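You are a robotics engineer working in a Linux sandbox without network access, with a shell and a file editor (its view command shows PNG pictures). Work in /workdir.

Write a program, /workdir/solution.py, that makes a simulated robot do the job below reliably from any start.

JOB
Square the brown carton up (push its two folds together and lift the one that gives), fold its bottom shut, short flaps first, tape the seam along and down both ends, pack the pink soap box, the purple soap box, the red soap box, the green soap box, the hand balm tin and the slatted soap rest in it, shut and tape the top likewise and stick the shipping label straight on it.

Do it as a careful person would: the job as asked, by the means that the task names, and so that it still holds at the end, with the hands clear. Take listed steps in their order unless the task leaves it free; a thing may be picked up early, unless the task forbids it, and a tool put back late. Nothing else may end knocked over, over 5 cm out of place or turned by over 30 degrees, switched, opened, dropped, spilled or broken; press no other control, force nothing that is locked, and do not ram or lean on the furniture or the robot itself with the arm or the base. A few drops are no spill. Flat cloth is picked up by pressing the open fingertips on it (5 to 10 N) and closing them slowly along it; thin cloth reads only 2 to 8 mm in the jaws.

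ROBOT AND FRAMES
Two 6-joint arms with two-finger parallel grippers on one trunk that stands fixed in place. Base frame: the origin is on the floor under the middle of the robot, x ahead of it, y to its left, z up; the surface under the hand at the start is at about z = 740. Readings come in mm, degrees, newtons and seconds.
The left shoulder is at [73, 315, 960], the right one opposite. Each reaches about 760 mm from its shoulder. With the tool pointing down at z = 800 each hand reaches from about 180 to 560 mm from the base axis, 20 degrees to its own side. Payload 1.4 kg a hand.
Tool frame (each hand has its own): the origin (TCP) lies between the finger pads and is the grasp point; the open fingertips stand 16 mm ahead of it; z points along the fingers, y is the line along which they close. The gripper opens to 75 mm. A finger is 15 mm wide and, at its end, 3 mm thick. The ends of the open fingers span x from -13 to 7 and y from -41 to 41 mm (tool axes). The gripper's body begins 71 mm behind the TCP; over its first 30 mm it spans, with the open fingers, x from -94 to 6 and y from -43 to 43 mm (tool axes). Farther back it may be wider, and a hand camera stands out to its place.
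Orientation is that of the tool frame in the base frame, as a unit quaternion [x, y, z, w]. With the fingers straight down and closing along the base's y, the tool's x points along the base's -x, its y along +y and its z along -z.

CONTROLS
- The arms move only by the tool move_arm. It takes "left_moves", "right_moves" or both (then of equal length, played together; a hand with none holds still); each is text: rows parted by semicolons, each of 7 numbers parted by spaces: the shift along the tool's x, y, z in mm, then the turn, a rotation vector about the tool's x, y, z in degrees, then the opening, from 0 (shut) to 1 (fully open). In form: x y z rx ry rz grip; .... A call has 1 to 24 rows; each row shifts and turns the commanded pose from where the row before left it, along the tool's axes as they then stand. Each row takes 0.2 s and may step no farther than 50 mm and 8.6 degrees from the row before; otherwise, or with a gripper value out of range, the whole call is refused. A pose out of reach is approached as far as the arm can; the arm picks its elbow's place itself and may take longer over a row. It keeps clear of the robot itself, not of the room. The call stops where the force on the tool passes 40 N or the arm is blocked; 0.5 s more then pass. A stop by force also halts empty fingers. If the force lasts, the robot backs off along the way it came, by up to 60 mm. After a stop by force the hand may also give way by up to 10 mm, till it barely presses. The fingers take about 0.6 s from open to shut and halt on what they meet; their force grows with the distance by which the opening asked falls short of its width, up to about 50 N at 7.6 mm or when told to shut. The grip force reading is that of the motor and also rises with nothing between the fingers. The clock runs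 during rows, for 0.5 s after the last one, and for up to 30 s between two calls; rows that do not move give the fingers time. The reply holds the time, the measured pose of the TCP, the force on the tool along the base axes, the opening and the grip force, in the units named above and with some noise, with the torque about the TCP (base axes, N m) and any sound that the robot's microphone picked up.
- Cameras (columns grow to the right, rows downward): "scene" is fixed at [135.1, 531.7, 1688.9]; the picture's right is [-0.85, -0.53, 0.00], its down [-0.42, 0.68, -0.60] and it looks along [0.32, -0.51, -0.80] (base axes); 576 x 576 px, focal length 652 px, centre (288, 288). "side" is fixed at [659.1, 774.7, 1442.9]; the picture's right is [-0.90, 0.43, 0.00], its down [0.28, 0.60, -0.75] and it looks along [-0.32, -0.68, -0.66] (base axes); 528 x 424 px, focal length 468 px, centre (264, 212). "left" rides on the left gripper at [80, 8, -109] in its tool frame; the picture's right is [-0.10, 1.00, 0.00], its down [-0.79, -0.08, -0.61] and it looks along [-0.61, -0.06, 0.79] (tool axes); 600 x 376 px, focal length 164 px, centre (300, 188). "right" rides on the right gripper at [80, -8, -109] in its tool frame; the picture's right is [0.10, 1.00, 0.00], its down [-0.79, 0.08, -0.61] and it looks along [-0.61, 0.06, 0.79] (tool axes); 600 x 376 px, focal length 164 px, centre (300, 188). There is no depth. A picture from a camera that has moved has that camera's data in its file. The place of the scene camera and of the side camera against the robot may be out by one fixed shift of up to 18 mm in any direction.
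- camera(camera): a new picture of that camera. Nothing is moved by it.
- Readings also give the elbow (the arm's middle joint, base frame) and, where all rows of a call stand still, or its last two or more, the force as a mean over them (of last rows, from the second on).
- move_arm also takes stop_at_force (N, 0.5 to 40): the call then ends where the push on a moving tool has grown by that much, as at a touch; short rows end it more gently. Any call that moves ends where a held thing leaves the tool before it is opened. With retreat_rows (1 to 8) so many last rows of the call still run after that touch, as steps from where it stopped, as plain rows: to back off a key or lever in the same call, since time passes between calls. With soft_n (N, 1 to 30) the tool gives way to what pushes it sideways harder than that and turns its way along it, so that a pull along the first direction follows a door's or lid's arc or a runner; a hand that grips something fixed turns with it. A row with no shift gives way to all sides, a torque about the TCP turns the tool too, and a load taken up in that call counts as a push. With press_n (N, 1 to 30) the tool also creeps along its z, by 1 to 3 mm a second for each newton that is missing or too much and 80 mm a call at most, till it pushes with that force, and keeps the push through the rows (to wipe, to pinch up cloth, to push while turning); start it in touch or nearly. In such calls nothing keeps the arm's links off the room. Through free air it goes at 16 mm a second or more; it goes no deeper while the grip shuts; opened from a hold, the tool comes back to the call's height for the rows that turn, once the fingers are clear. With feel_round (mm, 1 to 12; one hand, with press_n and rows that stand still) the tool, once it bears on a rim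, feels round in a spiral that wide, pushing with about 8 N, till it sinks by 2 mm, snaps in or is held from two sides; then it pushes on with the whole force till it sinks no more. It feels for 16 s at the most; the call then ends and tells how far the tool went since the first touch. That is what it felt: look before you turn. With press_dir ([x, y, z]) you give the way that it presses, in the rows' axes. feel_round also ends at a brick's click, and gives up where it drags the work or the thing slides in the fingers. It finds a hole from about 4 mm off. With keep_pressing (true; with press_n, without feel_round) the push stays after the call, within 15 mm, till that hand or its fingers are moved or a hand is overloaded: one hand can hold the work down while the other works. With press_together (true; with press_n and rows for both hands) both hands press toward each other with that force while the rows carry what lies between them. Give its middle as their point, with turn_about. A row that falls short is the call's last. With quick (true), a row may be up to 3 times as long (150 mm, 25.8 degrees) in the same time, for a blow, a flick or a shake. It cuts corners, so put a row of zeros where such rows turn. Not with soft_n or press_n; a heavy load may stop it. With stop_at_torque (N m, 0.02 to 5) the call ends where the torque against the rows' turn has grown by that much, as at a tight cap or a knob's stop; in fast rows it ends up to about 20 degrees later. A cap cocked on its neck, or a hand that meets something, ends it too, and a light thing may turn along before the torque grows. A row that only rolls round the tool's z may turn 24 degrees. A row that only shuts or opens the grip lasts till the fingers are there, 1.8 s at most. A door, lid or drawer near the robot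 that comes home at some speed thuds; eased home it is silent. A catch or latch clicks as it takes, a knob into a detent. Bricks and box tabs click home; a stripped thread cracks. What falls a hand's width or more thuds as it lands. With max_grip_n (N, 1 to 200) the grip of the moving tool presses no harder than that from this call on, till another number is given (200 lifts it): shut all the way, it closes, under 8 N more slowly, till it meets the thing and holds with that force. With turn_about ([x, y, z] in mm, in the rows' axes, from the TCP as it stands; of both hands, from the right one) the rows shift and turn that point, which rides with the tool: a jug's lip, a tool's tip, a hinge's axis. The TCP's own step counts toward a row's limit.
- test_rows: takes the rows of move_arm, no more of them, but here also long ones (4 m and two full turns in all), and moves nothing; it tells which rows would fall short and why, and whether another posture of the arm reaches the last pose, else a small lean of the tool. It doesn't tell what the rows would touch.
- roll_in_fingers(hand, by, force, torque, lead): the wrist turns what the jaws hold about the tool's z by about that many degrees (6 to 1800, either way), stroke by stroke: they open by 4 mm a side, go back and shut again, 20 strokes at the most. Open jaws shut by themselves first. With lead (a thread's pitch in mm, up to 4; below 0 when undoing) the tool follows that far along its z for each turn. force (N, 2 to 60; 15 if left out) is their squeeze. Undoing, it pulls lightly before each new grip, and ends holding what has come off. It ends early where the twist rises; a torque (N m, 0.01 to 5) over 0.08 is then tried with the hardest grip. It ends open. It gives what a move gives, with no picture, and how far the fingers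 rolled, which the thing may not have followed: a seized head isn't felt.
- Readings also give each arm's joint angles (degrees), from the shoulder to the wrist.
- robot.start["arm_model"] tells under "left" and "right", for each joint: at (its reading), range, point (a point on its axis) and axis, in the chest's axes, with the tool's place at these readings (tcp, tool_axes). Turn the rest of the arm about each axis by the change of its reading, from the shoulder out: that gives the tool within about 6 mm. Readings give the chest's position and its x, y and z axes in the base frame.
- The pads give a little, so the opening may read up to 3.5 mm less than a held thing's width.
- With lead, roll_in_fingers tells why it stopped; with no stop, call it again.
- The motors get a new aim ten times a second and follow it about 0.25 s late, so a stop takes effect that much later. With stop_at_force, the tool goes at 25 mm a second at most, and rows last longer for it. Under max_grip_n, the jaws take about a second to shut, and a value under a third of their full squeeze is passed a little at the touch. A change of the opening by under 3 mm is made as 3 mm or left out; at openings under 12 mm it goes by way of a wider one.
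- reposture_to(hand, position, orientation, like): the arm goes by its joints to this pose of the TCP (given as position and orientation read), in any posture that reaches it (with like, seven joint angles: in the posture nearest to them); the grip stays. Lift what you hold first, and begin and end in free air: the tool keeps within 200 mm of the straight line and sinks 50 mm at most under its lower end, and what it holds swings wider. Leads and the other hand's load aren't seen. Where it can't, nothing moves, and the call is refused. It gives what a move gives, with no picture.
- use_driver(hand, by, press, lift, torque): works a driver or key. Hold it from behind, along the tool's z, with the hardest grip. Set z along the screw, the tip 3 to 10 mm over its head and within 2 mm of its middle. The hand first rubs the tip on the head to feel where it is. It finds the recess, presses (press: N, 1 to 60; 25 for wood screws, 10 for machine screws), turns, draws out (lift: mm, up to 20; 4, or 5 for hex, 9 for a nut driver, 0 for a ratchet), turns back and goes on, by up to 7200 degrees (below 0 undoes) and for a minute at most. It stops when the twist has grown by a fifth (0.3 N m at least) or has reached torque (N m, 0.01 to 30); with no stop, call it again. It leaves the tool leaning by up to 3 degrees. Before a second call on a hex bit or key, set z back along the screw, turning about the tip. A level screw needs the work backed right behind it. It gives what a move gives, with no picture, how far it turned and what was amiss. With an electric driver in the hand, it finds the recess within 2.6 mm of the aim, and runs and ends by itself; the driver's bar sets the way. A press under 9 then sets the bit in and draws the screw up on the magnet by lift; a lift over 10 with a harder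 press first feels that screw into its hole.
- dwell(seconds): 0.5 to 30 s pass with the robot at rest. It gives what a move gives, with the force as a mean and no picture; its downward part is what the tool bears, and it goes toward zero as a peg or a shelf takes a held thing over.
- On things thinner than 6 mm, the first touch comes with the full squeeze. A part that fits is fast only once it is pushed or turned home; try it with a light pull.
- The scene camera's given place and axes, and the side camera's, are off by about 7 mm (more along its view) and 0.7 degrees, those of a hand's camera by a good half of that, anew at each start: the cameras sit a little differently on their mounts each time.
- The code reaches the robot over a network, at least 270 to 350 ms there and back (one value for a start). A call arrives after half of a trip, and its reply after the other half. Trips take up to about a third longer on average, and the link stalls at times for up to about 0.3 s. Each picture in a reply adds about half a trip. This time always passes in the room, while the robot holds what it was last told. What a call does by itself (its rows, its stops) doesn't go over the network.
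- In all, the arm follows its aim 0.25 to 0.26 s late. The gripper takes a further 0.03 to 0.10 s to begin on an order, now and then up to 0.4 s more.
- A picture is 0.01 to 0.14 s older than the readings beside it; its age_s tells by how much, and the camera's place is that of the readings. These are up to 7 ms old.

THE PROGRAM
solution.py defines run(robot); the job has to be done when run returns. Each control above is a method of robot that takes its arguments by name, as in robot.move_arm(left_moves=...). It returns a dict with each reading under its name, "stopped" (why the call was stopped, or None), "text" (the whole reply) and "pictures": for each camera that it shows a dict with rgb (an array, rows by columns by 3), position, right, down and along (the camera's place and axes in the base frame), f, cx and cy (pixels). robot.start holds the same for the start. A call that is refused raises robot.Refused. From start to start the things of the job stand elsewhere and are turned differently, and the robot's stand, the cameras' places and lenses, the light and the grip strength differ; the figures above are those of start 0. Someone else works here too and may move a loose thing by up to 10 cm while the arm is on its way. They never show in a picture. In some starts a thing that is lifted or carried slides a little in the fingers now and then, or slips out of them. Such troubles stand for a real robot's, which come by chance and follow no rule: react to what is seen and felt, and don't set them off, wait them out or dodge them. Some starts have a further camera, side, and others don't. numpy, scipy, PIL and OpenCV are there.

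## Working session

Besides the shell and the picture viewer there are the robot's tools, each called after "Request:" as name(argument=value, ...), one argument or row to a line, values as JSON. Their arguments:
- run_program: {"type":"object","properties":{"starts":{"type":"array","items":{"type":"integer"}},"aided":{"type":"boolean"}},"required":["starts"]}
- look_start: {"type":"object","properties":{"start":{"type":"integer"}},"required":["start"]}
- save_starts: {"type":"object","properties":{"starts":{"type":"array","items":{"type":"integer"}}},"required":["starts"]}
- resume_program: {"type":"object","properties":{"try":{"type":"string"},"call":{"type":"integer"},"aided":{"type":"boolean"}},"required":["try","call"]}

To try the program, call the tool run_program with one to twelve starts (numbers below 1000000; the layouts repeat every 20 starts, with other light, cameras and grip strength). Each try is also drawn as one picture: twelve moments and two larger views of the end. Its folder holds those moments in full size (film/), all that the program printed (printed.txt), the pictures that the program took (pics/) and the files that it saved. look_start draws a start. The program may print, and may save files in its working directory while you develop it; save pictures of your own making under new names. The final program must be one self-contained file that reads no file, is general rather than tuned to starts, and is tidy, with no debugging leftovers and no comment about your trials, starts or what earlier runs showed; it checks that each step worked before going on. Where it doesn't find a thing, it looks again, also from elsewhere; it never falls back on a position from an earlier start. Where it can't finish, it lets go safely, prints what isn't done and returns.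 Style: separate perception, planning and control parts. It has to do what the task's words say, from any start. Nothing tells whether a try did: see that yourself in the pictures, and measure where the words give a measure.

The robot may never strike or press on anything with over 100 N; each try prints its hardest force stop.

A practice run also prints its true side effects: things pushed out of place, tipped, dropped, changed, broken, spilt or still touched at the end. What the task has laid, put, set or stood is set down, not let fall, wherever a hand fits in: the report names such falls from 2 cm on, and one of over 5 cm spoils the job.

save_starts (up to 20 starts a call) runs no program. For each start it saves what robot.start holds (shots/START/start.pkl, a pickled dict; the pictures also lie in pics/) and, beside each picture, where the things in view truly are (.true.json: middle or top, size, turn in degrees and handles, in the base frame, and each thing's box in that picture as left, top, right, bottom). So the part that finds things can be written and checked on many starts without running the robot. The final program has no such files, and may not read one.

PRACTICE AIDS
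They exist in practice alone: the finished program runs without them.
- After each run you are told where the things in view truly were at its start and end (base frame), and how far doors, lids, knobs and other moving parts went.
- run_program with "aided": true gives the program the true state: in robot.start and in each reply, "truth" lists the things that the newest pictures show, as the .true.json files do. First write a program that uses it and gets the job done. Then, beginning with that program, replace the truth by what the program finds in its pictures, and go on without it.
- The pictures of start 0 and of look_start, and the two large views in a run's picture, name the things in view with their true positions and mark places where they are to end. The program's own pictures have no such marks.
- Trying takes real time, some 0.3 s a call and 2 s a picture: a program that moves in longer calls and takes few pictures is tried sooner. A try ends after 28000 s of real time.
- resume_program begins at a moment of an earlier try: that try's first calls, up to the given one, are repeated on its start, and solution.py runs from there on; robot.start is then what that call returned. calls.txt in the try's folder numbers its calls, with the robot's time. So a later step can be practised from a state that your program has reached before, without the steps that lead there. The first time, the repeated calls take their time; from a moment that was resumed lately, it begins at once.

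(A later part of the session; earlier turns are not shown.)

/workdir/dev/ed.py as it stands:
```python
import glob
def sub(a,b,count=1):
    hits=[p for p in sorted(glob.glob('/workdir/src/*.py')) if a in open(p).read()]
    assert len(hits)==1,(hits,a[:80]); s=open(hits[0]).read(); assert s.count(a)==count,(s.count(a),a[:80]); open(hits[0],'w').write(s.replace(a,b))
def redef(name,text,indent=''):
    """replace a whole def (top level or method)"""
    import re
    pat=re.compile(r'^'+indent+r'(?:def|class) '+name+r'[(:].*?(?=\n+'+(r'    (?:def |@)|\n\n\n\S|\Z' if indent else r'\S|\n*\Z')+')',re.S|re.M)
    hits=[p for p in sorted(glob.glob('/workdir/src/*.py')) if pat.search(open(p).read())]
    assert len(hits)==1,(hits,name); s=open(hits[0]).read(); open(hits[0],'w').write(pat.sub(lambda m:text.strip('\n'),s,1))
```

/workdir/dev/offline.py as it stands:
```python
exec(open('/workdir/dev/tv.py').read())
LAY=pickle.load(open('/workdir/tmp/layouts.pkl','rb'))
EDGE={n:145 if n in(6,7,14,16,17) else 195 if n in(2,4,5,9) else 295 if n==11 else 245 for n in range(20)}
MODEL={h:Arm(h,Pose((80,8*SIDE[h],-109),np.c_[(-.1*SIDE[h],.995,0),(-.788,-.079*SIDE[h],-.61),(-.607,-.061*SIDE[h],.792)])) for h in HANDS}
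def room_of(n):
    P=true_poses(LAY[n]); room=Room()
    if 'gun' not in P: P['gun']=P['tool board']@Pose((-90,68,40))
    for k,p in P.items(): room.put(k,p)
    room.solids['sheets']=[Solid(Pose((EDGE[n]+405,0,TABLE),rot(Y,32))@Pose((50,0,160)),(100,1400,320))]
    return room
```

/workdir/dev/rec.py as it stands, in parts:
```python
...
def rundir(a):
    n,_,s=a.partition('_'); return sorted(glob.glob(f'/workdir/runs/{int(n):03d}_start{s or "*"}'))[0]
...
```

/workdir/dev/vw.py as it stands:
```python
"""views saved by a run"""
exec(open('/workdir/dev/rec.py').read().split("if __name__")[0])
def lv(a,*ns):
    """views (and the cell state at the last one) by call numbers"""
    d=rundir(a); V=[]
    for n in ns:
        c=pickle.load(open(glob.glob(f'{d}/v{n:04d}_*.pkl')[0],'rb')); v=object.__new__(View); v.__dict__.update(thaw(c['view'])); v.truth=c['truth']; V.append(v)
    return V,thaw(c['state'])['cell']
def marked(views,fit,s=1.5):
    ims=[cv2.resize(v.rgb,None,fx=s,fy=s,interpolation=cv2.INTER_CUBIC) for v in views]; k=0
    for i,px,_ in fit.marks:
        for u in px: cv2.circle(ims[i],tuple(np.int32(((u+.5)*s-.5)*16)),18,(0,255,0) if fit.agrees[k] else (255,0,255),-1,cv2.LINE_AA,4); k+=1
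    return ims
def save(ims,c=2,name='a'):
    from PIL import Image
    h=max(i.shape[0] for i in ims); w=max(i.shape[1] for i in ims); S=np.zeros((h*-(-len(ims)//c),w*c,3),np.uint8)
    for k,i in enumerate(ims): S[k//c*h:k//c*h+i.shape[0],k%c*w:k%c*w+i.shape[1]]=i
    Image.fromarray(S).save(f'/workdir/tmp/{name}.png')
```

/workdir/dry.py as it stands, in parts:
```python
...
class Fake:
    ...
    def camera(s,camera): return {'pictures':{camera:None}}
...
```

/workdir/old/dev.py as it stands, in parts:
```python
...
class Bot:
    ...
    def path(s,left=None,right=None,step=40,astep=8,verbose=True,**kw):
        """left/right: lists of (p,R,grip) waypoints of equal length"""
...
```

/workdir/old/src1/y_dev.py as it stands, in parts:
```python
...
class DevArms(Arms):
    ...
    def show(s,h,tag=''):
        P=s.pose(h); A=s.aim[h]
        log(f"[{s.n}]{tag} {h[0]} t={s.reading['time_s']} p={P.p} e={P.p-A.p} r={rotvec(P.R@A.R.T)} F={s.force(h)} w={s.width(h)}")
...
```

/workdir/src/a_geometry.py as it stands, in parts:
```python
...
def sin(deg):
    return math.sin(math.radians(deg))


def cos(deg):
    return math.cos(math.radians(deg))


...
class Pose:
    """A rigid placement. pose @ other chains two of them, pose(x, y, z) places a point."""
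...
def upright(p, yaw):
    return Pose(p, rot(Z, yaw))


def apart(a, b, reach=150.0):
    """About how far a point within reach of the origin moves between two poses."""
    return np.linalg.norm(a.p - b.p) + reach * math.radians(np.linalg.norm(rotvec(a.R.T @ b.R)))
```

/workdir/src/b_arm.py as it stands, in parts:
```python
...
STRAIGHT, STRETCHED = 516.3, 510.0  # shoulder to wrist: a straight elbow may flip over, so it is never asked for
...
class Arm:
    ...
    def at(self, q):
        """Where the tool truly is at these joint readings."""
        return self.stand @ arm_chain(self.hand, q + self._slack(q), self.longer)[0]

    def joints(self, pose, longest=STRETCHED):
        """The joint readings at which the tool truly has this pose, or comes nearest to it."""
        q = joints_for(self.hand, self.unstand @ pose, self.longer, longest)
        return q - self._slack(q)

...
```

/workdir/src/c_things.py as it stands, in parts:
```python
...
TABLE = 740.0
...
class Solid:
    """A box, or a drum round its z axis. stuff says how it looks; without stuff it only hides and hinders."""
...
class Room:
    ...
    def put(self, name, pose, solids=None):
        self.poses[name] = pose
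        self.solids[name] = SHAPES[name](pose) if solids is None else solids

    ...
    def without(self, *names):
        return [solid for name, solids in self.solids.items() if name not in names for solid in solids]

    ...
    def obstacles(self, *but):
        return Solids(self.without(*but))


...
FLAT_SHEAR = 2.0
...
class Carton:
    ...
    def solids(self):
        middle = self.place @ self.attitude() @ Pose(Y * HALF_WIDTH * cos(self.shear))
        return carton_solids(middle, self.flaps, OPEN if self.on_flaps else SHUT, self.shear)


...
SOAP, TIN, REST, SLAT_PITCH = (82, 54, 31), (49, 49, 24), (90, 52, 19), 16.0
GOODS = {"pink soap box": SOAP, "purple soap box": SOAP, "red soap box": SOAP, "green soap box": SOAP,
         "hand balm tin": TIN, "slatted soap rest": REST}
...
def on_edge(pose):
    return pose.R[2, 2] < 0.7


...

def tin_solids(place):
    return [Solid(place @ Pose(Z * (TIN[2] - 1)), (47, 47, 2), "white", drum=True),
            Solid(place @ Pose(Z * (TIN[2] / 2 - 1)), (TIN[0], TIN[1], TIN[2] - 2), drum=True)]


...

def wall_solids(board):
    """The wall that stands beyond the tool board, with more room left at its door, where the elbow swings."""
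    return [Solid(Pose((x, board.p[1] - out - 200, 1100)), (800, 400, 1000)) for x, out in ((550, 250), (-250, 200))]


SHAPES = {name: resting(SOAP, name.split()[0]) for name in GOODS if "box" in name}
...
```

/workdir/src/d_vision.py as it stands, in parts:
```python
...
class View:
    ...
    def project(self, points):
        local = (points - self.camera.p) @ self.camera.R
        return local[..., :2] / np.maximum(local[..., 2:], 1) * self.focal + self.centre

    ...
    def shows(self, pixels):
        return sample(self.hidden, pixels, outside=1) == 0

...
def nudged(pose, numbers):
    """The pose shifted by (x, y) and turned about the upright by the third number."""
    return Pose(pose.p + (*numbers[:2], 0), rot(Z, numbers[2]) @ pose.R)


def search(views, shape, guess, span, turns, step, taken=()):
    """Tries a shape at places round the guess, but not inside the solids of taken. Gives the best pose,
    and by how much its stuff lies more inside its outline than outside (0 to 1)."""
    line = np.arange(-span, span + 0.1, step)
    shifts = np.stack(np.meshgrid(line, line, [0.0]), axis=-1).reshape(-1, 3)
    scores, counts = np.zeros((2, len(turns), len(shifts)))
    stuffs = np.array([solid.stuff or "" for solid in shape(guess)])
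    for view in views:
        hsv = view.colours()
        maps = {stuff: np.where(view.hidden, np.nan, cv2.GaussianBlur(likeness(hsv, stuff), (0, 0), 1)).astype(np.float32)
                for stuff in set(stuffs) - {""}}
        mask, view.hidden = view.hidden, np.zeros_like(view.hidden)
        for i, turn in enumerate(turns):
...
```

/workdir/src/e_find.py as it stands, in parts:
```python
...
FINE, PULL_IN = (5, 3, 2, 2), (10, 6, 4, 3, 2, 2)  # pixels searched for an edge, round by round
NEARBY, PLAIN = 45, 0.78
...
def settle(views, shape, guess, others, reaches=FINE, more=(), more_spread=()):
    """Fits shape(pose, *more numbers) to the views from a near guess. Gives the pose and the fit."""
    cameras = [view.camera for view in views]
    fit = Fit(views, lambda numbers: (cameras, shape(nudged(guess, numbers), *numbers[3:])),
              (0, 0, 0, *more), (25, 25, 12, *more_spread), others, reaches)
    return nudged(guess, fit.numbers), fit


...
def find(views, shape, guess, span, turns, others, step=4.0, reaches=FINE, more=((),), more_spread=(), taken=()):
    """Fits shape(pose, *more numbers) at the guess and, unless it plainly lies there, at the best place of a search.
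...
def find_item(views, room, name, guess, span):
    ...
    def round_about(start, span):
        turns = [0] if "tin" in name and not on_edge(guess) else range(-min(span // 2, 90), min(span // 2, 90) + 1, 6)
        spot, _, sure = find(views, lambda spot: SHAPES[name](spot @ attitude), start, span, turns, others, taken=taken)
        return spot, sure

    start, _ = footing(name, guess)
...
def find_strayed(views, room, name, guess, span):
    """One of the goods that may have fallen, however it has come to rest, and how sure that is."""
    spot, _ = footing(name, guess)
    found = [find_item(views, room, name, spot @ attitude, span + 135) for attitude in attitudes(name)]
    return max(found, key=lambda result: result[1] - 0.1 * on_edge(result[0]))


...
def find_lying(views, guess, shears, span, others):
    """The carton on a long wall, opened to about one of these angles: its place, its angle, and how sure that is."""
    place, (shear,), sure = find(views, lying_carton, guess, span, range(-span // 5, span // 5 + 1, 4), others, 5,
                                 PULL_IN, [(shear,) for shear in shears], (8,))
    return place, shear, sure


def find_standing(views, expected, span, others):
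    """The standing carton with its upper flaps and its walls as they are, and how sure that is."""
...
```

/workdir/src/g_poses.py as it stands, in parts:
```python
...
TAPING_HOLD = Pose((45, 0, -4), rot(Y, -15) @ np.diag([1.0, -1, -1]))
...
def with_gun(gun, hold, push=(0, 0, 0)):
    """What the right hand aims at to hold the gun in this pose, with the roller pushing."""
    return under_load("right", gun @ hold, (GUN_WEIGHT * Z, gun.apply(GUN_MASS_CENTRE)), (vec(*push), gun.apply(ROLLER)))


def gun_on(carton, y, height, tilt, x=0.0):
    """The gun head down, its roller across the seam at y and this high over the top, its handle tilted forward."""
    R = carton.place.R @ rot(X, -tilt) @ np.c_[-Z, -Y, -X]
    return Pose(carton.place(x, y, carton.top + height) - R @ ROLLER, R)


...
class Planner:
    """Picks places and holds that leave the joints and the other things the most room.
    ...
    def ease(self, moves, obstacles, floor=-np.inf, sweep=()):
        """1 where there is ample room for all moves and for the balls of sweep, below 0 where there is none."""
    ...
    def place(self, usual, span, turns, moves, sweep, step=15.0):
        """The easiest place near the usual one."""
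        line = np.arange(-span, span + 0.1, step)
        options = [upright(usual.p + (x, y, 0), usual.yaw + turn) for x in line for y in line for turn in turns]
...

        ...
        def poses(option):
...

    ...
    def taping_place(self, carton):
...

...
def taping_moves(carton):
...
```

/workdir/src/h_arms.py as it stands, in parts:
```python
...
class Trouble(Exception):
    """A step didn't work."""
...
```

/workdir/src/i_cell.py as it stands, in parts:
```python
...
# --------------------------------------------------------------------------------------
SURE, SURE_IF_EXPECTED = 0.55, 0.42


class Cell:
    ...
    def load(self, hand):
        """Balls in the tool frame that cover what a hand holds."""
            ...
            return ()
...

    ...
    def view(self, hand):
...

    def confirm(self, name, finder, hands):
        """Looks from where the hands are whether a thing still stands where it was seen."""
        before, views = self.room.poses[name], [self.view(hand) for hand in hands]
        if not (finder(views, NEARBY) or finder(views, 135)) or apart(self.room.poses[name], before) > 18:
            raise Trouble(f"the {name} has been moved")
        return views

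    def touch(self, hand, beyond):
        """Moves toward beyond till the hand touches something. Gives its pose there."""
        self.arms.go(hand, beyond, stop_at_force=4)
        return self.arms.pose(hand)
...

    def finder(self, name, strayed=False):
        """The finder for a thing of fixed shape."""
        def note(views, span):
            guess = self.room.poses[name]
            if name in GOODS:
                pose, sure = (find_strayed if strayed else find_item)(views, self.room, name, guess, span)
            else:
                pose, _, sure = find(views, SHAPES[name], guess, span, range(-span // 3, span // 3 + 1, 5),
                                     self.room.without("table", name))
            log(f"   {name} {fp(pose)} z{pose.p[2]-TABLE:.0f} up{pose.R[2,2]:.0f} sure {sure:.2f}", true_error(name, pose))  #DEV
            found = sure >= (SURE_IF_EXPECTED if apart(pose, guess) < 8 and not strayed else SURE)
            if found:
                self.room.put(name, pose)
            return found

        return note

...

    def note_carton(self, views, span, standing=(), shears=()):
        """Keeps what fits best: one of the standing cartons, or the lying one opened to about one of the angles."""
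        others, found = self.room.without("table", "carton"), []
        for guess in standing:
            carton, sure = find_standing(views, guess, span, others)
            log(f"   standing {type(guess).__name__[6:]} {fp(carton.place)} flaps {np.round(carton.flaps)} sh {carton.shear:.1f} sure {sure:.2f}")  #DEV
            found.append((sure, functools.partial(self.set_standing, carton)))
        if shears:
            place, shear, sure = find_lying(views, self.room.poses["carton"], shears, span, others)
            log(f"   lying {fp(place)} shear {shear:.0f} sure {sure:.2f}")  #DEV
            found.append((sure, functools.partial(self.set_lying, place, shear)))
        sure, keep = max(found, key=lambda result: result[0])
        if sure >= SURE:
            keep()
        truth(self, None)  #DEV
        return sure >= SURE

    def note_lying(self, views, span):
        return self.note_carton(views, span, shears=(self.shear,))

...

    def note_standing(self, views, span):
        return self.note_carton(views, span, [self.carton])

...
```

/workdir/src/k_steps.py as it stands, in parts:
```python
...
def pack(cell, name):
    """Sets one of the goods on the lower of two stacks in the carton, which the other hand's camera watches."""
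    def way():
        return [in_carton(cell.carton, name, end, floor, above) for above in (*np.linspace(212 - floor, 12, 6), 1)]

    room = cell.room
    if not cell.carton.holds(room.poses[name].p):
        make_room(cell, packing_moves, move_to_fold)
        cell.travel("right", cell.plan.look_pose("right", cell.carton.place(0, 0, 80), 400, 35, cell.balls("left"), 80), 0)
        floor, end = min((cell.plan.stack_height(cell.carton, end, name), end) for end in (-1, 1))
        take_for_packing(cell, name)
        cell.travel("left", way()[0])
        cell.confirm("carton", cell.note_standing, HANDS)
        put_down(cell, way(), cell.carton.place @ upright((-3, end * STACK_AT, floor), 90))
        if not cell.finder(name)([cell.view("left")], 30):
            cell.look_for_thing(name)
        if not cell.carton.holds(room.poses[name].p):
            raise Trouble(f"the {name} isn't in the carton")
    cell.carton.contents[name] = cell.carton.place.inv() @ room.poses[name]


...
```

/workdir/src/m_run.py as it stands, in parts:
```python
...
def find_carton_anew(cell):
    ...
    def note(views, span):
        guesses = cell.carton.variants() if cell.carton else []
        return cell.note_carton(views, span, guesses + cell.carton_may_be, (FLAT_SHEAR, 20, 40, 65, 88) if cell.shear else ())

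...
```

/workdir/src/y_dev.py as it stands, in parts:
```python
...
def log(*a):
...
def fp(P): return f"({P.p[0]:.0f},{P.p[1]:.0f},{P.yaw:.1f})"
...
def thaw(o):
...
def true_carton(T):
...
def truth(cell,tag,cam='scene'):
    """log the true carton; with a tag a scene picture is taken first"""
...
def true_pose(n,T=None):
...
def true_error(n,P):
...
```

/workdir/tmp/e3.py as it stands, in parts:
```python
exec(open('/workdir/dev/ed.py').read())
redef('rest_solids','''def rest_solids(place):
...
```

```bash
cd /workdir; cat > tmp/q1.py <<'E'
exec(open('/workdir/dev/vw.py').read())
for r,k in (('90_109','ck_07'),('90_114','ck_07'),('90_117','ck_21'),('90_106','ck_07')):
    ck=thaw(pickle.load(open(glob.glob(rundir(r)+f'/{k}*')[0],'rb')))
    c=ck['cell']; P=Planner(ck['model'],c['room']); C=c['carton']
    print(r,fp(C.place),ck['model']['right'].errors[:9])
    for y,h in ((-160,50),(-154,42),(-128,18)):
        g=with_gun(gun_on(C,y,h,0),TAPING_HOLD); print('  ',y,h,g.p,ck['model']['right'].joints(g,STRAIGHT))
    pl=P.taping_place(C); print('  plan',fp(pl),[round(P.ease([m],c['room'].obstacles('table','carton')),2) for m in taping_moves(C.at(pl))])
E
python3 tmp/q1.py; grep -A3 "== 22" runs/090_start117/log.txt | head; grep "astray\|seen" runs/090_start1*/log.txt | cut -c1-150
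```

```text
90_109 (434,-25,66.2) [ 0.4  0.1  0.   3.1 -1.8  2.2 -0.3 -2.2  0.7]
   -160 50 [ 609.7  -97.1 1173.5] [  7.4  40.6  33.   36.3  58.3 -25.6]
   -154 42 [ 606.7  -94.3 1167.4] [  7.8  37.6  39.9  32.2  57.9 -25.3]
   -128 18 [ 583.7  -83.7 1143.7] [  9.5  27.2  62.7  18.6  56.3 -23.9]
  plan (430,-25,65.0) [1.0, 1.0, 1.0, 1.0, 1.0, 1.0, 1.0, 1.0, 1.0, 1.0, 1.0, 1.0, 1.0, 1.0, 1.0, 1.0, 1.0]
90_114 (422,-69,66.9) [-0.1 -0.   0.1 -0.3  1.  -0.8  0.8 -1.8  0.4]
   -160 50 [ 600.4 -138.2 1173.8] [  2.9  47.2  20.6  50.2  60.8 -27.1]
   -154 42 [ 595.2 -135.9 1165.9] [  3.2  39.7  36.6  41.4  60.6 -26.8]
   -128 18 [ 572.  -125.7 1142.1] [  4.7  28.1  61.7  26.6  59.2 -25.3]
  plan (415,-70,65.0) [1.0, 1.0, 1.0, 1.0, 1.0, 1.0, 1.0, 1.0, 1.0, 1.0, 1.0, 1.0, 1.0, 1.0, 1.0, 1.0, 1.0]
90_117 (412,24,80.5) [-0.1 -0.1 -0.  -0.1 -1.1  2.  -0.7 -0.9  0.1]
   -160 50 [ 601.6   -2.  1095.6] [ 15.7  61.   13.8  43.4  63.7 -30.5]
   -154 42 [ 597.    -0.6 1088.3] [ 16.   53.8  29.5  34.6  63.4 -30.1]
   -128 18 [ 572.2    3.9 1064.3] [ 17.3  41.4  57.8  17.5  62.3 -28.8]
  plan (430,50,60.0) [np.float64(0.93), 1.0, np.float64(0.38), np.float64(0.26), np.float64(0.87), 1.0, 1.0, 1.0, np.float64(0.49), 1.0, np.float64(0.85), 1.0, 1.0, np.float64(0.25), 1.0, np.float64(0.71), 1.0]
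90_106 (403,-81,67.1) [-0.3  0.  -0.2 -2.5  1.6 -0.4  1.1  1.3  1.3]
   -160 50 [ 581.4 -150.1 1173.3] [  1.4  41.1  31.7  49.3  62.  -29.4]
   -154 42 [ 576.1 -147.7 1165.4] [  1.7  36.3  42.4  43.2  61.7 -29.1]
   -128 18 [ 552.9 -137.6 1141.5] [  3.   25.7  65.1  29.5  60.5 -27.5]
  plan (415,-70,65.0) [1.0, np.float64(0.98), 1.0, 1.0, 1.0, 1.0, 1.0, 1.0, 1.0, 1.0, 1.0, 1.0, 1.0, 1.0, 1.0, 1.0, 1.0]
== 22 tape_seam [581] t=1096.8 real 1290
   gun (256,-325,-95.3) z40 up1 sure 0.78 err [-0.3  0.9  0.7] z40
   astray right 23
   TEXT[589] ['right hand out of reach, approached as far as the arm can: row 1 (row 1: the arm is stretched; short by 7.0 mm and 3.0 degrees)']
runs/090_start100/log.txt:   astray right 21
runs/090_start100/log.txt:   [206] seen [   6.  -160.6   57.1] sure 0.54 roller [   0.6 -157.5   59.9] true [   7.6 -160.2   58.8] handle in hand [ 1.
runs/090_start100/log.txt:   astray right 25
runs/090_start100/log.txt:   [211] seen [   0.1 -162.3   59.6] sure 0.55 roller [  -0.6 -160.7   60.5] true [  -0.3 -160.1   61.5] handle in hand [-0.
runs/090_start100/log.txt:   [558] seen [  13.5 -163.6   46. ] sure 0.56 roller [  -0.7 -161.    48.9] true [  15.9 -162.8   47.3] handle in hand [2.5
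runs/090_start102/log.txt:   [258] seen [   0.1 -162.8   47.2] sure 0.42 roller [  -3.8 -161.5   48. ] true [  -2.1 -161.5   47. ] handle in hand [ 1.
runs/090_start102/log.txt:   [577] seen [   0.5 -159.6   46.6] sure 0.48 roller [  -2.7 -159.    48. ] true [  -0.  -158.2   47.3] handle in hand [ 1.
runs/090_start106/log.txt:   [203] seen [  18.  -161.9   42.9] sure 0.53 roller [  -1.3 -158.6   46.6] true [  15.9 -160.3   43.8] handle in hand [4.4
runs/090_start107/log.txt:   [204] seen [   1.9 -158.9   45.4] sure 0.55 roller [   2.9 -156.8   49.8] true [   1.8 -156.5   47. ] handle in hand [ 3.
runs/090_start107/log.txt:   [540] seen [  -0.8 -159.6   43. ] sure 0.50 roller [   2.  -157.6   49.4] true [  -2.6 -156.8   45.6] handle in hand [ 4.
runs/090_start109/log.txt:   astray right 56
runs/090_start109/log.txt:   [193] seen [  -8.4 -151.3   43.8] sure 0.52 roller [  -6.8 -151.1   51.9] true [ -10.4 -144.8   46.4] handle in hand [ 6.
runs/090_start112/log.txt:   [193] seen [  -1.4 -160.    45.3] sure 0.52 roller [  -1.4 -156.7   47.7] true [  -2.6 -156.3   47.4] handle in hand [0.8
runs/090_start112/log.txt:   [585] seen [  -2.5 -160.9   45.4] sure 0.52 roller [   3.5 -158.3   49.9] true [   0.3 -159.4   49.1] handle in hand [1.2
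runs/090_start114/log.txt:   astray right 17
runs/090_start114/log.txt:   [203] seen [  -4.4 -158.6   44.3] sure 0.51 roller [  -2.1 -155.3   46.7] true [  -6.8 -156.3   44.9] handle in hand [ 2.
runs/090_start114/log.txt:   astray right 19
runs/090_start114/log.txt:   astray left 17
runs/090_start114/log.txt:   [608] seen [  -4.6 -161.7   43.2] sure 0.52 roller [  -3.8 -159.    46.7] true [  -2.3 -160.8   43.6] handle in hand [ 3.
runs/090_start116/log.txt:   [203] seen [   3.1 -158.2   44.5] sure 0.52 roller [  -5.9 -156.1   47.6] true [   2.8 -155.5   44.3] handle in hand [3.9
runs/090_start117/log.txt:   [261] seen [  -4.8 -157.3   52.5] sure 0.54 roller [  -0.3 -155.    53.6] true [  -0.7 -155.4   52.1] handle in hand [ 1.
runs/090_start117/log.txt:   astray right 23
runs/090_start117/log.txt:   [592] seen [ -10.5 -147.4   43.4] sure 0.50 roller [  -4.4 -146.3   44.1] true [  -4.4 -144.7   42.8] handle in hand [ 1.
runs/090_start117/log.txt:   astray right 27
runs/090_start117/log.txt:   [665] seen [  -7.6 -150.3   50.7] sure 0.52 roller [  -2.3 -148.6   51. ] true [  -4.  -146.8   49.2] handle in hand [ 2.
runs/090_start119/log.txt:   [192] seen [  -0.1 -161.9   46. ] sure 0.46 roller [   1.8 -159.    48.3] true [  -1.3 -158.1   46.3] handle in hand [ 2.
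runs/090_start119/log.txt:   astray right 25
runs/090_start119/log.txt:   [546] seen [   1.8 -162.    50.7] sure 0.56 roller [   1.  -159.9   53.3] true [   1.2 -160.1   51.7] handle in hand [ 1.
runs/090_start119/log.txt:   astray left 41
```

```bash
cd /workdir; cat > tmp/thr.py <<'E'
exec(open('/workdir/dev/vw.py').read())
import sys,collections
rng=np.random.default_rng(0); out=[]
for r in sys.argv[1:]:
    ns=sorted(int(os.path.basename(f)[1:5]) for f in glob.glob(rundir(r)+'/v*.pkl'))
    G=[]
    for n in ns:
        if G and n-G[-1][-1]==1: G[-1].append(n)
        else: G.append([n])
    for g in G:
        if g[0]<36: continue
        V,c=lv(r,*g); room=c['room']; C=c['carton']; step=pickle.load(open(glob.glob(f'{rundir(r)}/v{g[-1]:04d}*')[0],'rb'))['step']
        cases=[]
        T=true_carton(V[-1].truth)
        thing=c['sought']
        if len(g)==1 and thing and thing in room.solids and true_pose(thing,V[0].truth) is not None and ('pack' in step or thing=='gun' and V[0].hand=='right'):
            t=true_pose(thing,V[0].truth); P=room.poses[thing]
            if np.linalg.norm(t.p[:2]-P.p[:2])<12 and np.linalg.norm(V[0].camera.p-P.p)<330: cases.append((thing.split()[-1],SHAPES[thing],P,room.without('table',thing),FINE,(),()))
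        elif C is not None and T is not None and not isinstance(C,CartonOnEnd) and np.linalg.norm(T.p[:2]-C.place.p[:2])<10 and (len(g)==2 or step in('turn_to_tape','move_to_fold','tape_seam','fold_over_short_flaps')):
            cases.append(('standing',lambda p,s,*f:C.at(p,f,s).solids(),C.place,room.without('table','carton'),PULL_IN,(C.shear,*C.flaps),(3,10,10,10,10)))
        elif C is None and step in('square_up','stand_up'):
            cases.append(('lying',lying_carton,room.poses['carton'],room.without('table','carton'),PULL_IN,(c['shear'],),(8,)))
        for kind,shape,P,others,re,more,ms in cases:
            for k in range(4):
                a=rng.uniform(0,360); d=rng.uniform(30,100)*(k>0); Q=nudged(P,(d*cos(a),d*sin(a),rng.uniform(-10,10)*(k>0)))
                try: p,fit=settle(V,shape,Q,others,re,more,ms)
                except Exception as e: print(e); continue
                out.append((kind,k>0,fit.share,apart(p,Q),apart(p,P),len(fit.agrees),r,g[0],step))
pickle.dump(out,open(f'/workdir/tmp/thr_{sys.argv[1]}.pkl','wb'))
E
(python3 tmp/thr.py 90_100 90_102 90_112 90_106 & python3 tmp/thr.py 90_114 90_116 90_117 90_119; wait); python3 - <<'E'
import pickle,glob,numpy as np
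np.set_printoptions(precision=2,suppress=True,linewidth=200)
o=sum((pickle.load(open(f,'rb')) for f in glob.glob('/workdir/tmp/thr_*.pkl')),[])
for k in sorted(set(x[0] for x in o)):
    P=np.array([x[2] for x in o if x[0]==k and not x[1] and x[3]<18]); N=np.array([x[2] for x in o if x[0]==k and x[1] and x[3]<18 and x[4]>18]); n=sum(1 for x in o if x[0]==k and x[1])
    print(k,len(P),'pos',np.percentile(P,(0,2,5,10,25,50)),'neg stay',len(N),'of',n,np.sort(N)[::-1][:10])
print([(x[0],round(x[2],2),x[5],x[6],x[7],x[8][:12]) for x in o if not x[1] and x[2]<.5])
E
```

```text
box 82 pos [0.   0.   0.03 0.68 0.86 0.99] neg stay 221 of 246 [0.71 0.55 0.54 0.54 0.52 0.44 0.41 0.4  0.4  0.4 ]
gun 63 pos [0.61 0.63 0.66 0.67 0.71 0.75] neg stay 165 of 189 [0.32 0.3  0.26 0.24 0.23 0.2  0.2  0.17 0.15 0.14]
lying 39 pos [0.32 0.36 0.37 0.56 0.81 0.9 ] neg stay 75 of 141 [0.51 0.49 0.45 0.44 0.43 0.41 0.4  0.35 0.34 0.34]
rest 18 pos [0.21 0.21 0.22 0.23 0.3  0.97] neg stay 67 of 75 [0.78 0.47 0.43 0.35 0.34 0.29 0.28 0.25 0.23 0.23]
standing 257 pos [0.5  0.52 0.56 0.63 0.76 0.84] neg stay 430 of 774 [0.54 0.53 0.5  0.49 0.46 0.46 0.45 0.45 0.44 0.44]
tin 14 pos [0.14 0.2  0.28 0.37 0.45 0.65] neg stay 42 of 42 [0.32 0.27 0.16 0.13 0.12 0.11 0.1  0.09 0.08 0.07]
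[('lying', np.float64(0.37), 159, '90_100', 77, 'stand_up'), ('tin', np.float64(0.48), 25, '90_100', 457, 'pack the han'), ('lying', np.float64(0.17), 289, '90_102', 113, 'stand_up'), ('box', np.float64(0.0), 80, '90_106', 320, 'pack the pin'), ('box', np.float64(0.0), 78, '90_106', 335, 'pack the pin'), ('box', np.float64(0.0), 80, '90_106', 350, 'pack the pin'), ('box', np.float64(0.0), 80, '90_106', 365, 'pack the pin'), ('box', np.float64(0.0), 86, '90_106', 380, 'pack the pin'), ('rest', np.float64(0.26), 91, '90_114', 449, 'pack the sla'), ('rest', np.float64(0.22), 96, '90_114', 452, 'pack the sla'), ('tin', np.float64(0.4), 25, '90_116', 448, 'pack the han'), ('tin', np.float64(0.14), 29, '90_116', 451, 'pack the han'), ('tin', np.float64(0.36), 25, '90_116', 453, 'pack the han'), ('rest', np.float64(0.39), 164, '90_116', 526, 'pack the sla'), ('lying', np.float64(0.37), 169, '90_117', 88, 'stand_up'), ('lying', np.float64(0.32), 182, '90_117', 101, 'stand_up'), ('tin', np.float64(0.44), 25, '90_117', 489, 'pack the han'), ('rest', np.float64(0.29), 90, '90_119', 421, 'pack the sla'), ('rest', np.float64(0.21), 92, '90_119', 424, 'pack the sla'), ('rest', np.float64(0.33), 89, '90_119', 426, 'pack the sla'), ('rest', np.float64(0.23), 82, '90_119', 428, 'pack the sla'), ('rest', np.float64(0.23), 90, '90_119', 432, 'pack the sla')]
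```

```bash
cd /workdir; cat > tmp/tt.py <<'E'
exec(open('/workdir/dev/vw.py').read())
S=[]
for r in '90_100 90_102 90_107 90_112 90_114 90_116 90_117 90_119'.split():
    for f in sorted(glob.glob(rundir(r)+'/v*_l.pkl')):
        n=int(os.path.basename(f)[1:5]); st=pickle.load(open(f,'rb'))['step']
        if 'tin' in st or st=='find_goods':
            V,c=lv(r,n); t=true_pose('hand balm tin',V[0].truth)
            if t is not None and not c['holds']['left'] and np.linalg.norm(t.p-V[0].camera.p)<330 and V[0].shows(V[0].project(t.p)[None])[0]: S.append((r,n,V,c['room'],upright(t.p-12*Z+(-2,-1,0),0)))
print(len(S),sum(s[4].p[2]>790 for s in S))
def model(d,z,body):
    return lambda p:[Solid(p@Pose(Z*z),(d,d,1),'white',drum=True),Solid(p@Pose(Z*(z-1)/2),(body,body,z-1),drum=True)]
for d,z in ((41,23.5),(43,23.5),(45,23.5),(47,23),(49,22.5),(51,22),(50,21)):
    R=[]
    for r,n,V,room,P in S:
        p,fit=settle(V,model(d,z,min(d,49)),P,room.without('table','hand balm tin')); R.append((fit.share,np.linalg.norm(p.p-P.p),P.p[2]>790))
    R=np.array(R)
    for k in (0,1): print(d,z,'carton' if k else 'board',np.round(np.percentile(R[R[:,2]==k,0],(0,10,50))*100),np.percentile(R[R[:,2]==k,1],(50,100)),end=' | ')
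    print()
E
python3 tmp/tt.py
```

```text
43 21
41 23.5 board [0. 0. 0.] [0.  5.7] | 41 23.5 carton [50. 55. 86.] [2.  4.7] | 
43 23.5 board [0. 0. 0.] [0.  6.1] | 43 23.5 carton [43. 50. 74.] [1.9 5.9] | 
45 23.5 board [0. 0. 0.] [0.  8.7] | 45 23.5 carton [29. 48. 61.] [2.2 5.1] | 
47 23 board [0. 0. 0.] [0.  7.2] | 47 23 carton [24. 43. 48.] [2.5 4.1] | 
49 22.5 board [0. 0. 0.] [0.  6.1] | 49 22.5 carton [23. 27. 38.] [3.2 5.3] | 
51 22 board [0. 0. 0.] [0.  6.5] | 51 22 carton [19. 27. 37.] [4.3 6.6] | 
50 21 board [0. 0. 0.] [0.  7.5] | 50 21 carton [20. 30. 38.] [3.5 6.4] | 
```

```bash
cd /workdir; sed -i "s/room.without('table','hand balm tin')/room.without('table','hand balm tin','goods')/; s/for d,z in .*/for d,z in ((39,23.5),(40,23.5),(41,23.5),(42,23.5),(43,23.5),(47,23)):/" tmp/tt.py; python3 tmp/tt.py
```

```text
43 21
39 23.5 board [35. 38. 52.] [2.9 5.8] | 39 23.5 carton [45. 70. 95.] [2.2 4. ] | 
40 23.5 board [33. 41. 45.] [2.4 5.1] | 40 23.5 carton [57. 57. 90.] [2.  4.2] | 
41 23.5 board [38. 39. 48.] [2.6 5.7] | 41 23.5 carton [50. 55. 86.] [2.  4.7] | 
42 23.5 board [41. 44. 51.] [2.6 6.3] | 42 23.5 carton [50. 64. 77.] [2.2 5.1] | 
43 23.5 board [40. 45. 60.] [2.9 6.1] | 43 23.5 carton [43. 50. 74.] [1.9 5.9] | 
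47 23 board [69. 77. 97.] [2.5 7.2] | 47 23 carton [24. 43. 48.] [2.5 4.1] | 
```

```bash
cd /workdir; python3 - <<'E'
exec(open('/workdir/dev/ed.py').read())
redef('tin_solids','''def tin_solids(place, white=47.0):
    return [Solid(place @ Pose(Z * (TIN[2] - 1)), (white, white, 1), "white", drum=True),
            Solid(place @ Pose(Z * (TIN[2] / 2 - 1)), (white + 2, white + 2, TIN[2] - 2), drum=True)]
''')
sub('''def wall_solids(board):''','''def guises(name):
    """The shapes in which one of the goods may show. The tin's rim mirrors what is round it, and isn't always white."""
    return [SHAPES[name]] + [functools.partial(tin_solids, white=40.0)] * ("tin" in name)


def wall_solids(board):''')
sub('''        spot, _, sure = find(views, lambda spot: SHAPES[name](spot @ attitude), start, span, turns, others, taken=taken)
        return spot, sure
''','''        spot, _, sure = max((find(views, lambda spot: shape(spot @ attitude), start, span, turns, others, taken=taken)
                             for shape in guises(name)), key=lambda result: result[2])
        return spot, sure
''')
sub('result[1] - 0.1 * on_edge(result[0])','result[1] - 0.25 * on_edge(result[0])')
sub('''    line = np.arange(-span, span + 0.1, step)
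    shifts = np.stack(''','''    line = np.arange(-span, span + 0.1, max(step, span / 70))
    shifts = np.stack(''')
sub('''SURE, SURE_IF_EXPECTED = 0.55, 0.42
''','''SURE, LIKELY, POSSIBLE = 0.55, 0.45, 0.3  # how much of an outline agrees with the pictures


def bears_out(pose, sure, expected, enough):
    """Whether a finding is sure, or else is good enough for a thing that lies where it was expected."""
    return sure >= SURE or (sure >= enough and apart(pose, expected) < 10)
''')
redef('confirm','''    def confirm(self, name, finder, hands):
        """Looks from where the hands are whether a thing still stands where it was seen."""
        before, views = self.room.poses[name], [self.view(hand) for hand in hands]
        if not (finder(views, NEARBY, LIKELY) or finder(views, 135) or finder(views, NEARBY, POSSIBLE)):
            raise Trouble(f"the {name} isn't where it was")
        if apart(self.room.poses[name], before) > 18:
            self.sought = None
            raise Trouble(f"the {name} has been moved")
        return views
''','    ')
redef('finder','''    def finder(self, name, strayed=False):
        """The finder for a thing of fixed shape. It keeps what it is sure of."""
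        def note(views, span, enough=SURE):
            guess = self.room.poses[name]
            if name in GOODS:
                pose, sure = (find_strayed if strayed else find_item)(views, self.room, name, guess, span)
            else:
                pose, _, sure = find(views, SHAPES[name], guess, span, range(-span // 3, span // 3 + 1, 5),
                                     self.room.without("table", name))
            log(f"   {name} {fp(pose)} z{pose.p[2]-TABLE:.0f} up{pose.R[2,2]:.0f} sure {sure:.2f}", true_error(name, pose))  #DEV
            if sure >= SURE:
                self.room.put(name, pose)
            return bears_out(pose, sure, guess, enough)

        return note
''','    ')
redef('note_carton','''    def note_carton(self, views, span, enough=SURE, standing=(), shears=()):
        """Keeps what fits best: one of the standing cartons, or the lying one opened to about one of the angles."""
        before, others, found = self.room.poses["carton"], self.room.without("table", "carton"), []
        for guess in standing:
            carton, sure = find_standing(views, guess, span, others)
            log(f"   standing {type(guess).__name__[6:]} {fp(carton.place)} flaps {np.round(carton.flaps)} sh {carton.shear:.1f} sure {sure:.2f}")  #DEV
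            found.append((sure, carton.place, functools.partial(self.set_standing, carton)))
        if shears:
            place, shear, sure = find_lying(views, before, shears, span, others)
            log(f"   lying {fp(place)} shear {shear:.0f} sure {sure:.2f}")  #DEV
            found.append((sure, place, functools.partial(self.set_lying, place, shear)))
        sure, place, keep = max(found, key=lambda result: result[0])
        if sure >= SURE:
            keep()
        truth(self, None)  #DEV
        return bears_out(place, sure, before, enough)
''','    ')
sub('''    def note_lying(self, views, span):
        return self.note_carton(views, span, shears=(self.shear,))''','''    def note_lying(self, views, span, enough=SURE):
        return self.note_carton(views, span, enough, shears=(self.shear,))''')
sub('''    def note_standing(self, views, span):
        return self.note_carton(views, span, [self.carton])''','''    def note_standing(self, views, span, enough=SURE):
        return self.note_carton(views, span, enough, standing=[self.carton])''')
sub('''        return cell.note_carton(views, span, guesses + cell.carton_may_be, (FLAT_SHEAR, 20, 40, 65, 88) if cell.shear else ())''','''        return cell.note_carton(views, span, standing=guesses + cell.carton_may_be,
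                                shears=(FLAT_SHEAR, 20, 40, 65, 88) if cell.shear else ())''')
sub('''        if not cell.finder(name)([cell.view("left")], 30):''','''        if not cell.finder(name)([cell.view("left")], 30, POSSIBLE):''')
E
grep -n "SURE_IF\|note_carton" src/*.py dev/dryrun.py | cut -c1-160; ./lg 90 102 "== 3" | grep -v "^ standing" | cut -c1-170 | head -40;  ./lg 90 117 "== 19" | grep -v "^ standing" | cut -c1-190 | head -75
```

```text
src/i_cell.py:140:    def note_carton(self, views, span, enough=SURE, standing=(), shears=()):
src/i_cell.py:158:        return self.note_carton(views, span, enough, shears=(self.shear,))
src/i_cell.py:165:        return self.note_carton(views, span, enough, standing=[self.carton])
src/i_cell.py:175:        finder = functools.partial(self.note_carton, standing=[self.carton, *or_else])
src/j_steps.py:25:    cell.look_for("carton", middle, functools.partial(cell.note_carton, shears=shears))
src/m_run.py:63:        return cell.note_carton(views, span, standing=guesses + cell.carton_may_be,
#### 090_start102
== 3 overbend_short_flaps [155] t=331.8 real 353
 [159] TRUE (351,10,5.7) z131 up[-57 -0 0] flaps 1 -1 -0 -0 shear 88.4
 flaps 160.0 [-11.5 3.8 -5.2] [-5.4 -1.5 -3.1]
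 [170] TRUE (350,12,6.5) z131 up[-57 0 -0] flaps ? ? 157 151 shear 90.4
 [176] TRUE (349,12,6.5) z131 up[-57 -0 -0] flaps 1 -1 94 90 shear 90.4
== 4 fold_over_short_flaps [177] t=366.2 real 391
 [180] TRUE (349,12,6.5) z131 up[-57 0 -0] flaps 1 -1 94 90 shear None
 [184] TRUE t45 (348,11,6.7) z133 up[-57 0.3 0.1] flaps 1 44 93 90 shear None
 [187] TRUE t60 (348,11,6.6) z132 up[-57 0.2 0.5] flaps -1 58 93 90 shear None
 [194] TRUE (347,12,6.7) z131 up[-57 0 0] flaps -1 32 93 90 shear 89.7
== 5 turn_to_tape [195] t=403.1 real 432
 taping place (415,-70,65.0)
 [198] TRUE (347,12,6.7) z131 up[-57 0 0] flaps -1 32 93 90 shear 89.7
 [203] TRUE carried (417,-75,65.7) z132 up[-57 -0.5 -0.1] flaps 1 32 93 90 shear 88.9
 [206] TRUE t35 (417,-74,65.4) z132 up[-57 -0 -0.3] flaps 34 32 93 90 shear 88.1
 [213] TRUE (417,-73,64.9) z131 up[-57 -0 0] flaps 17 32 93 90 shear 88.3
== 6 fold_long_flaps [214] t=436.6 real 471
 [218] TRUE (417,-73,64.9) z131 up[-57 -0 0] flaps 17 32 93 90 shear 88.3
 flaps 94 [-8.8 6.5 -5.1] [-1.4 -1.9 0 ]
 [226] TRUE (419,-70,64.9) z131 up[-57 0 0] flaps 90 90 93 90 shear 88.0
 [232] TRUE (418,-71,66.1) z131 up[-57 0 -0] flaps 53 53 93 90 shear 87.6
== 7 fetch_gun [233] t=471.0 real 506
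 regrasp at (260,-367,-95.0) 1.00
 gun (287,-353,4.0) z40 up1 sure 0.70 err [-3.2 2.1 -0 ] z40
 gun (262,-368,-94.9) z40 up1 sure 0.64 err [1.1 1.5 0.1] z40
== 8 tape_seam [246] t=494.6 real 533
 gun (260,-370,-93.8) z40 up1 sure 0.82 err [-1.3 0.4 1.2] z40
 [257] TRUE (418,-71,65.9) z131 up[-57 0 0.1] flaps 53 53 93 90 shear None
 [258] seen [0.1 -162.8 47.2] sure 0.42 roller [-3.8 -161.5 48 ] true [-2.1 -161.5 47 ] handle in hand [1.1 0.3 -3.5] F [0.3 2.6 -5.2] w21.8
 holds at [1.5 63.9 -9.3]
 [262] TRUE shut (418,-71,65.8) z131 up[-57 -0 -0.1] flaps 90 90 93 91 shear 87.6
 [264] [-150 -43 0 0 0] roller [-0.5 -148.4 -48.4] true [-3.4 -145.6 -48.1] handle in hand [0.3 1.3 4.5] F [0.5 -0.9 -4.1] w21.8
 [266] [-129 -43 0 6.5 0 ] roller [0.8 -122.8 -40.1] true [-4.3 -127 -41.5] handle in hand [1.1 3.2 5.8] F [1.7 -11.2 -2.4] w21.8
 [268] [-129 -15 0 5 2] roller [1.4 -124.5 -9.2] true [-3.5 -128.9 -9.8] handle in hand [0 1.5 5.7] F [-1.1 0.5 -5.7] w21.8
 [270] [-128 8 0 1.2 2 ] roller [-0.6 -120.6 13.6] true [-3.2 -121.6 12.7] handle in hand [0.8 0.3 4.6] F [-0.7 1.4 -6 ] w21.8
 [272] [-125 18 0 1 2] roller [0.6 -116 23.3] true [-3.6 -115.9 23.1] handle in hand [0.3 1 4.8] F [0.7 -2 -3.1] w21.8
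 [274] [-104 15 0 1.5 -3 ] roller [-5.4 -86.1 14.9] true [-8.1 -87.2 14.3] handle in hand [0.4 0.7 5.1] F [0.5 -3.3 0.8] w21.8
 [276] [-65 14 1 1.5 -8 ] roller [0.2 -52.1 14 ] true [-4.1 -51.6 15.3] handle in hand [-1.2 0.3 4.6] F [1.3 -2.5 5.6] w21.8
 [278] [-34 14 3 1.5 -8 ] roller [-0.1 -23.3 13.9] true [-2.3 -23.7 15.5] handle in hand [-1.6 -0.3 4.6] F [1.2 -3.8 4.5] w21.8
#### 090_start117
== 19 hold_and_fold_over [508] t=971.3 real 1090
 [512] TRUE (383,2,-35.7) z52 up[57 0 0] flaps -0 -0 1 1 shear 87.6
 flaps 91 [-2.2 7.3 3.3] [-5 0.5 -2 ]
 [520] TRUE (383,2,-35.5) z52 up[57 -0 0.1] flaps -0 -0 86 89 shear 87.6
 [524] TRUE bar (382,2,-35.2) z52 up[57 0.1 -0.2] flaps -0 -0 93 96 shear 87.6
 [530] TRUE t45 (382,4,-35.1) z52 up[57 0.1 -0.2] flaps -0 44 93 96 shear 87.6
 [534] TRUE t60 (383,4,-35.1) z52 up[57 -0.1 -0.1] flaps -6 58 86 89 shear 87.6
 [541] TRUE (383,4,-35.4) z52 up[57 0 -0.1] flaps -1 30 81 88 shear 87.6
== 20 turn_to_tape [542] t=1025.7 real 1183
 taping place (400,20,80.0)
 [545] TRUE (383,3,-35.1) z52 up[57 0.1 0.1] flaps -1 30 81 88 shear None
 [551] TRUE carried (408,14,81.3) z52 up[57 0.2 0.2] flaps 0 29 80 88 shear None
 [554] TRUE t35 (411,24,80.9) z52 up[57 -0 -0] flaps 33 25 85 85 shear None
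 [561] TRUE (412,23,80.9) z52 up[57 0 -0] flaps 14 25 84 84 shear None
== 21 fold_long_flaps [562] t=1064.4 real 1246
 [566] TRUE (412,23,80.9) z52 up[57 -0 0] flaps 14 25 84 84 shear 89.9
 flaps 94 [-8.5 11 -3.7] [-4.6 -0.1 -0.4]
 [574] TRUE (412,24,80.9) z52 up[57 -0.1 -0 ] flaps 89 90 90 90 shear 89.9
 [580] TRUE (412,23,80.9) z52 up[57 0 -0] flaps 51 51 87 87 shear None
== 22 tape_seam [581] t=1096.8 real 1290
 gun (256,-325,-95.3) z40 up1 sure 0.78 err [-0.3 0.9 0.7] z40
 astray right 23
 TEXT[589] ['right hand out of reach, approached as far as the arm can: row 1 (row 1: the arm is stretched; short by 7.0 mm and 3.0 degrees)']
 [591] TRUE (412,24,80.9) z52 up[57 0 0] flaps 51 51 87 87 shear 89.9
 [592] seen [-10.5 -147.4 43.4] sure 0.50 roller [-4.4 -146.3 44.1] true [-4.4 -144.7 42.8] handle in hand [1.9 1.7 -3.3] F [-0.1 -0.3 -3 ] w21.8
 holds at [1 63.4 -7.5]
 [596] TRUE shut (412,24,80.8) z52 up[57 0 0] flaps 90 90 90 90 shear None
 [598] [-150 -43 0 0 0] roller [12.1 -162.1 -31.7] true [17.1 -158 -34 ] handle in hand [2.8 -0.5 -1.5] F [1.5 -5.6 -3.5] w21.8
 [600] [-129 -43 0 6.5 0 ] roller [1.1 -123.8 -46.4] true [2.7 -125.7 -46.8] handle in hand [0.5 2.7 0.6] F [-2 0.6 -4.2] w21.8
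 [602] [-129 -15 0 5 2] roller [-0.1 -125.3 -15.7] true [2.6 -124.8 -16.8] handle in hand [1.5 1.8 0.3] F [-0.7 -0.7 -7.2] w21.8
 [604] [-128 8 0 1.2 2 ] roller [0.3 -128.3 9.6] true [2.7 -125.1 8.9] handle in hand [1.3 0.5 -1.4] F [-0.4 1.7 -4.8] w21.8
 [606] [-125 18 0 1 2] roller [1.1 -125.2 19.1] true [3.5 -121.9 18.1] handle in hand [1.8 1.5 -0.2] F [0.4 -0.5 -5.1] w21.8
 [608] [-104 15 0 1.5 -3 ] roller [-2.3 -116.5 10.6] true [-0.6 -114.8 9.8] handle in hand [1.2 1.5 0.2] F [-1.1 -1.6 -3.6] w21.8
 [610] [-96 16 0 1.5 -3 ] roller [-1.7 -116.1 11 ] true [1.3 -114.4 10.5] handle in hand [1.1 1.9 0.2] F [1.5 -5.9 -2.2] w21.8
 [612] [-88 17 0 1.5 -3 ] roller [0.7 -113.4 13.9] true [1.9 -113.5 12.9] handle in hand [1.2 1.1 0.3] F [1.2 -7.5 -0.7] w21.8
 [614] [-80 18 0 1.5 -3 ] roller [1.2 -86.5 15.7] true [3.7 -83.8 15.3] handle in hand [0.9 0.4 -0.7] F [0.9 -3 0.6] w21.8
 [616] [-65 14 1 1.5 -8 ] roller [1.9 -73.5 13.6] true [4.9 -73.5 15.5] handle in hand [-1.8 -0.3 0.3] F [0.9 -2.2 6.4] w21.8
 [618] [-34 14 3 1.5 -8 ] roller [1.2 -49.5 13.6] true [4.4 -47.6 16 ] handle in hand [-2.1 -0.1 0.8] F [0.4 -3.2 7.4] w21.8
 [620] [-26 14 3 1.5 -8 ] roller [1.1 -43.1 13.7] true [4.7 -42.6 15.9] handle in hand [-2 -0.2 0.5] F [1.5 -3.4 5.9] w21.8
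 [625] [5 14 17 1.5 -8 ] roller [0.6 -11.3 14.1] true [3.7 -11.4 16.3] handle in hand [-1.8 1 0.3] F [3.5 -1.9 5.1] w21.8
 [627] [45 14 30 1.5 -8 ] roller [0.1 28.4 13.8] true [3.9 30.4 15.5] handle in hand [-1.9 1.3 0.6] F [2.1 -1.6 4.5] w21.8
 [629] [90 14 42 1.5 -8 ] roller [1 77.1 14 ] true [3 77.4 16.4] handle in hand [-1.8 0.6 1.1] F [1.5 -1.5 5.5] w21.8
 [631] [122 13 43 1.5 -3 ] roller [-7 125.6 1.6] true [-8.8 132.3 -7.9] handle in hand [2.8 -8.5 2.7] F [0.7 -0.7 -6 ] w21.8
 [633] [118 -18 49 -3 -2] roller [-6.6 122.7 -37 ] true [-2.5 132.1 -41.3] handle in hand [-2.9 -3.3 1.6] F [-1.3 4.2 -1.6] w21.8
 TEXT[634] ['heard: snap, rip']
 [635] [115 -43 50 -5 -1.5] roller [0.6 120.7 -45.6] true [4.2 130.4 -49.2] handle in hand [-4 -4.5 1 ] F [-0.9 8 -2.1] w21.8
!! [635] Trouble("the tape didn't go on in one strip") ['tape_seam:2263', 'run_tape:2251']
 [636] TRUE trouble (412,24,80.8) z52 up[57 0.1 0 ] flaps 90 90 90 ? shear None
 TEXT[637] ['heard: snap']
 astray right 27
 gun (257,-328,-95.6) z40 up1 sure 0.75 err [-0.3 1.4 0.4] z40
 gun (258,-326,-95.4) z40 up1 sure 0.64 err [0.7 2.7 0.6] z40
 [655] TRUE (409,41,79.4) z52 up[57 0 0] flaps 90 90 90 90 shear None
 gun (257,-328,-95.4) z40 up1 sure 0.78 err [-0.4 1.4 0.6] z40
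 [664] TRUE (409,40,79.4) z52 up[57 0 0] flaps 90 90 90 ? shear 89.9
 [665] seen [-7.6 -150.3 50.7] sure 0.52 roller [-2.3 -148.6 51 ] true [-4 -146.8 49.2] handle in hand [2.6 3.3 -1.7] F [-0.5 0.4 -3.8] w21.8
 holds at [4.9 75.4 -10.1]
 [669] TRUE shut (410,41,79.1) z52 up[57 0.1 -0 ] flaps 90 90 90 90 shear None
 [671] [-150 -43 0 0 0] roller [0.4 -148.4 -38.2] true [1.6 -142 -39.4] handle in hand [2.3 1 -0.1] F [0.3 -1.9 -2.5] w21.8
 [673] [-129 -43 0 6.5 0 ] roller [1.4 -124.2 -44.5] true [2 -126.8 -46.1] handle in hand [1.5 2.4 2.4] F [0.9 -8.5 -3.5] w21.8
 [675] [-129 -15 0 5 2] roller [1 -125.1 -15 ] true [2.2 -126.4 -17 ] handle in hand [2.2 2.1 1.1] F [0.9 -5.5 -4 ] w21.8
 [677] [-128 8 0 1.2 2 ] roller [1.7 -119.6 11.8] true [5 -117.1 10.5] handle in hand [1.7 -0.3 0.6] F [-1.2 3.4 -5 ] w21.8
 [679] [-125 18 0 1 2] roller [0.1 -115.4 19.4] true [2.2 -113.2 17.8] handle in hand [2 0.2 -0.1] F [0.6 -2.1 -4.8] w21.8
 [681] [-104 15 0 1.5 -3 ] roller [-1.9 -87.4 14.7] true [-0.3 -85.3 14.6] handle in hand [0.5 0.1 0.5] F [-1.1 3.6 -1.5] w21.8
 [683] [-65 14 1 1.5 -8 ] roller [1.4 -57.4 13.5] true [3.8 -55.6 14.7] handle in hand [-1 -0.8 1.2] F [1 -3.2 7.3] w21.8
 [685] [-34 14 3 1.5 -8 ] roller [-0.2 -28.3 13.7] true [2.6 -26.9 15.6] handle in hand [-1.8 -0.8 1.7] F [1.5 -3.4 6.5] w21.8
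 [690] [5 14 17 1.5 -8 ] roller [3.2 8.5 14.4] true [4.5 9.6 15.4] handle in hand [-1.2 0.1 1.1] F [0.5 -1.7 7 ] w21.8
 [692] [45 14 30 1.5 -8 ] roller [0.4 47.9 14.9] true [1.6 47.5 16.8] handle in hand [-1.6 -0.4 1.7] F [1.4 -2.3 3.3] w21.8
 [694] [90 14 42 1.5 -8 ] roller [-0.3 93.9 15 ] true [0.9 94.2 15.4] handle in hand [-0.5 -0.5 2.3] F [1.8 -1 4.1] w21.8
 [696] [122 13 43 1.5 -3 ] roller [-13.7 139.2 -3.5] true [-13 142 -6.9] handle in hand [0.9 -3.8 2.6] F [0.5 -0.3 -5.3] w21.8
 [698] [118 -18 49 -3 -2] roller [-3.3 122.4 -25.1] true [-2.4 128.4 -29.2] handle in hand [-1.4 -4.5 2.4] F [-0.3 1.5 -6.5] w21.8
 [700] [115 -43 50 -5 -1.5] roller [2.7 121 -44 ] true [5.9 127.8 -47.3] handle in hand [-2.6 -4.8 2.1] F [-1.9 4.9 -1.6] w21.8
 TEXT[701] ['heard: snap']
 [702] [115 -45 36 -4 0] roller [5.7 121.6 -41 ] true [6.9 133.5 -45.8] handle in hand [-1.8 -5.4 1.9] F [-3.3 4.1 -4.2] w21.8
```

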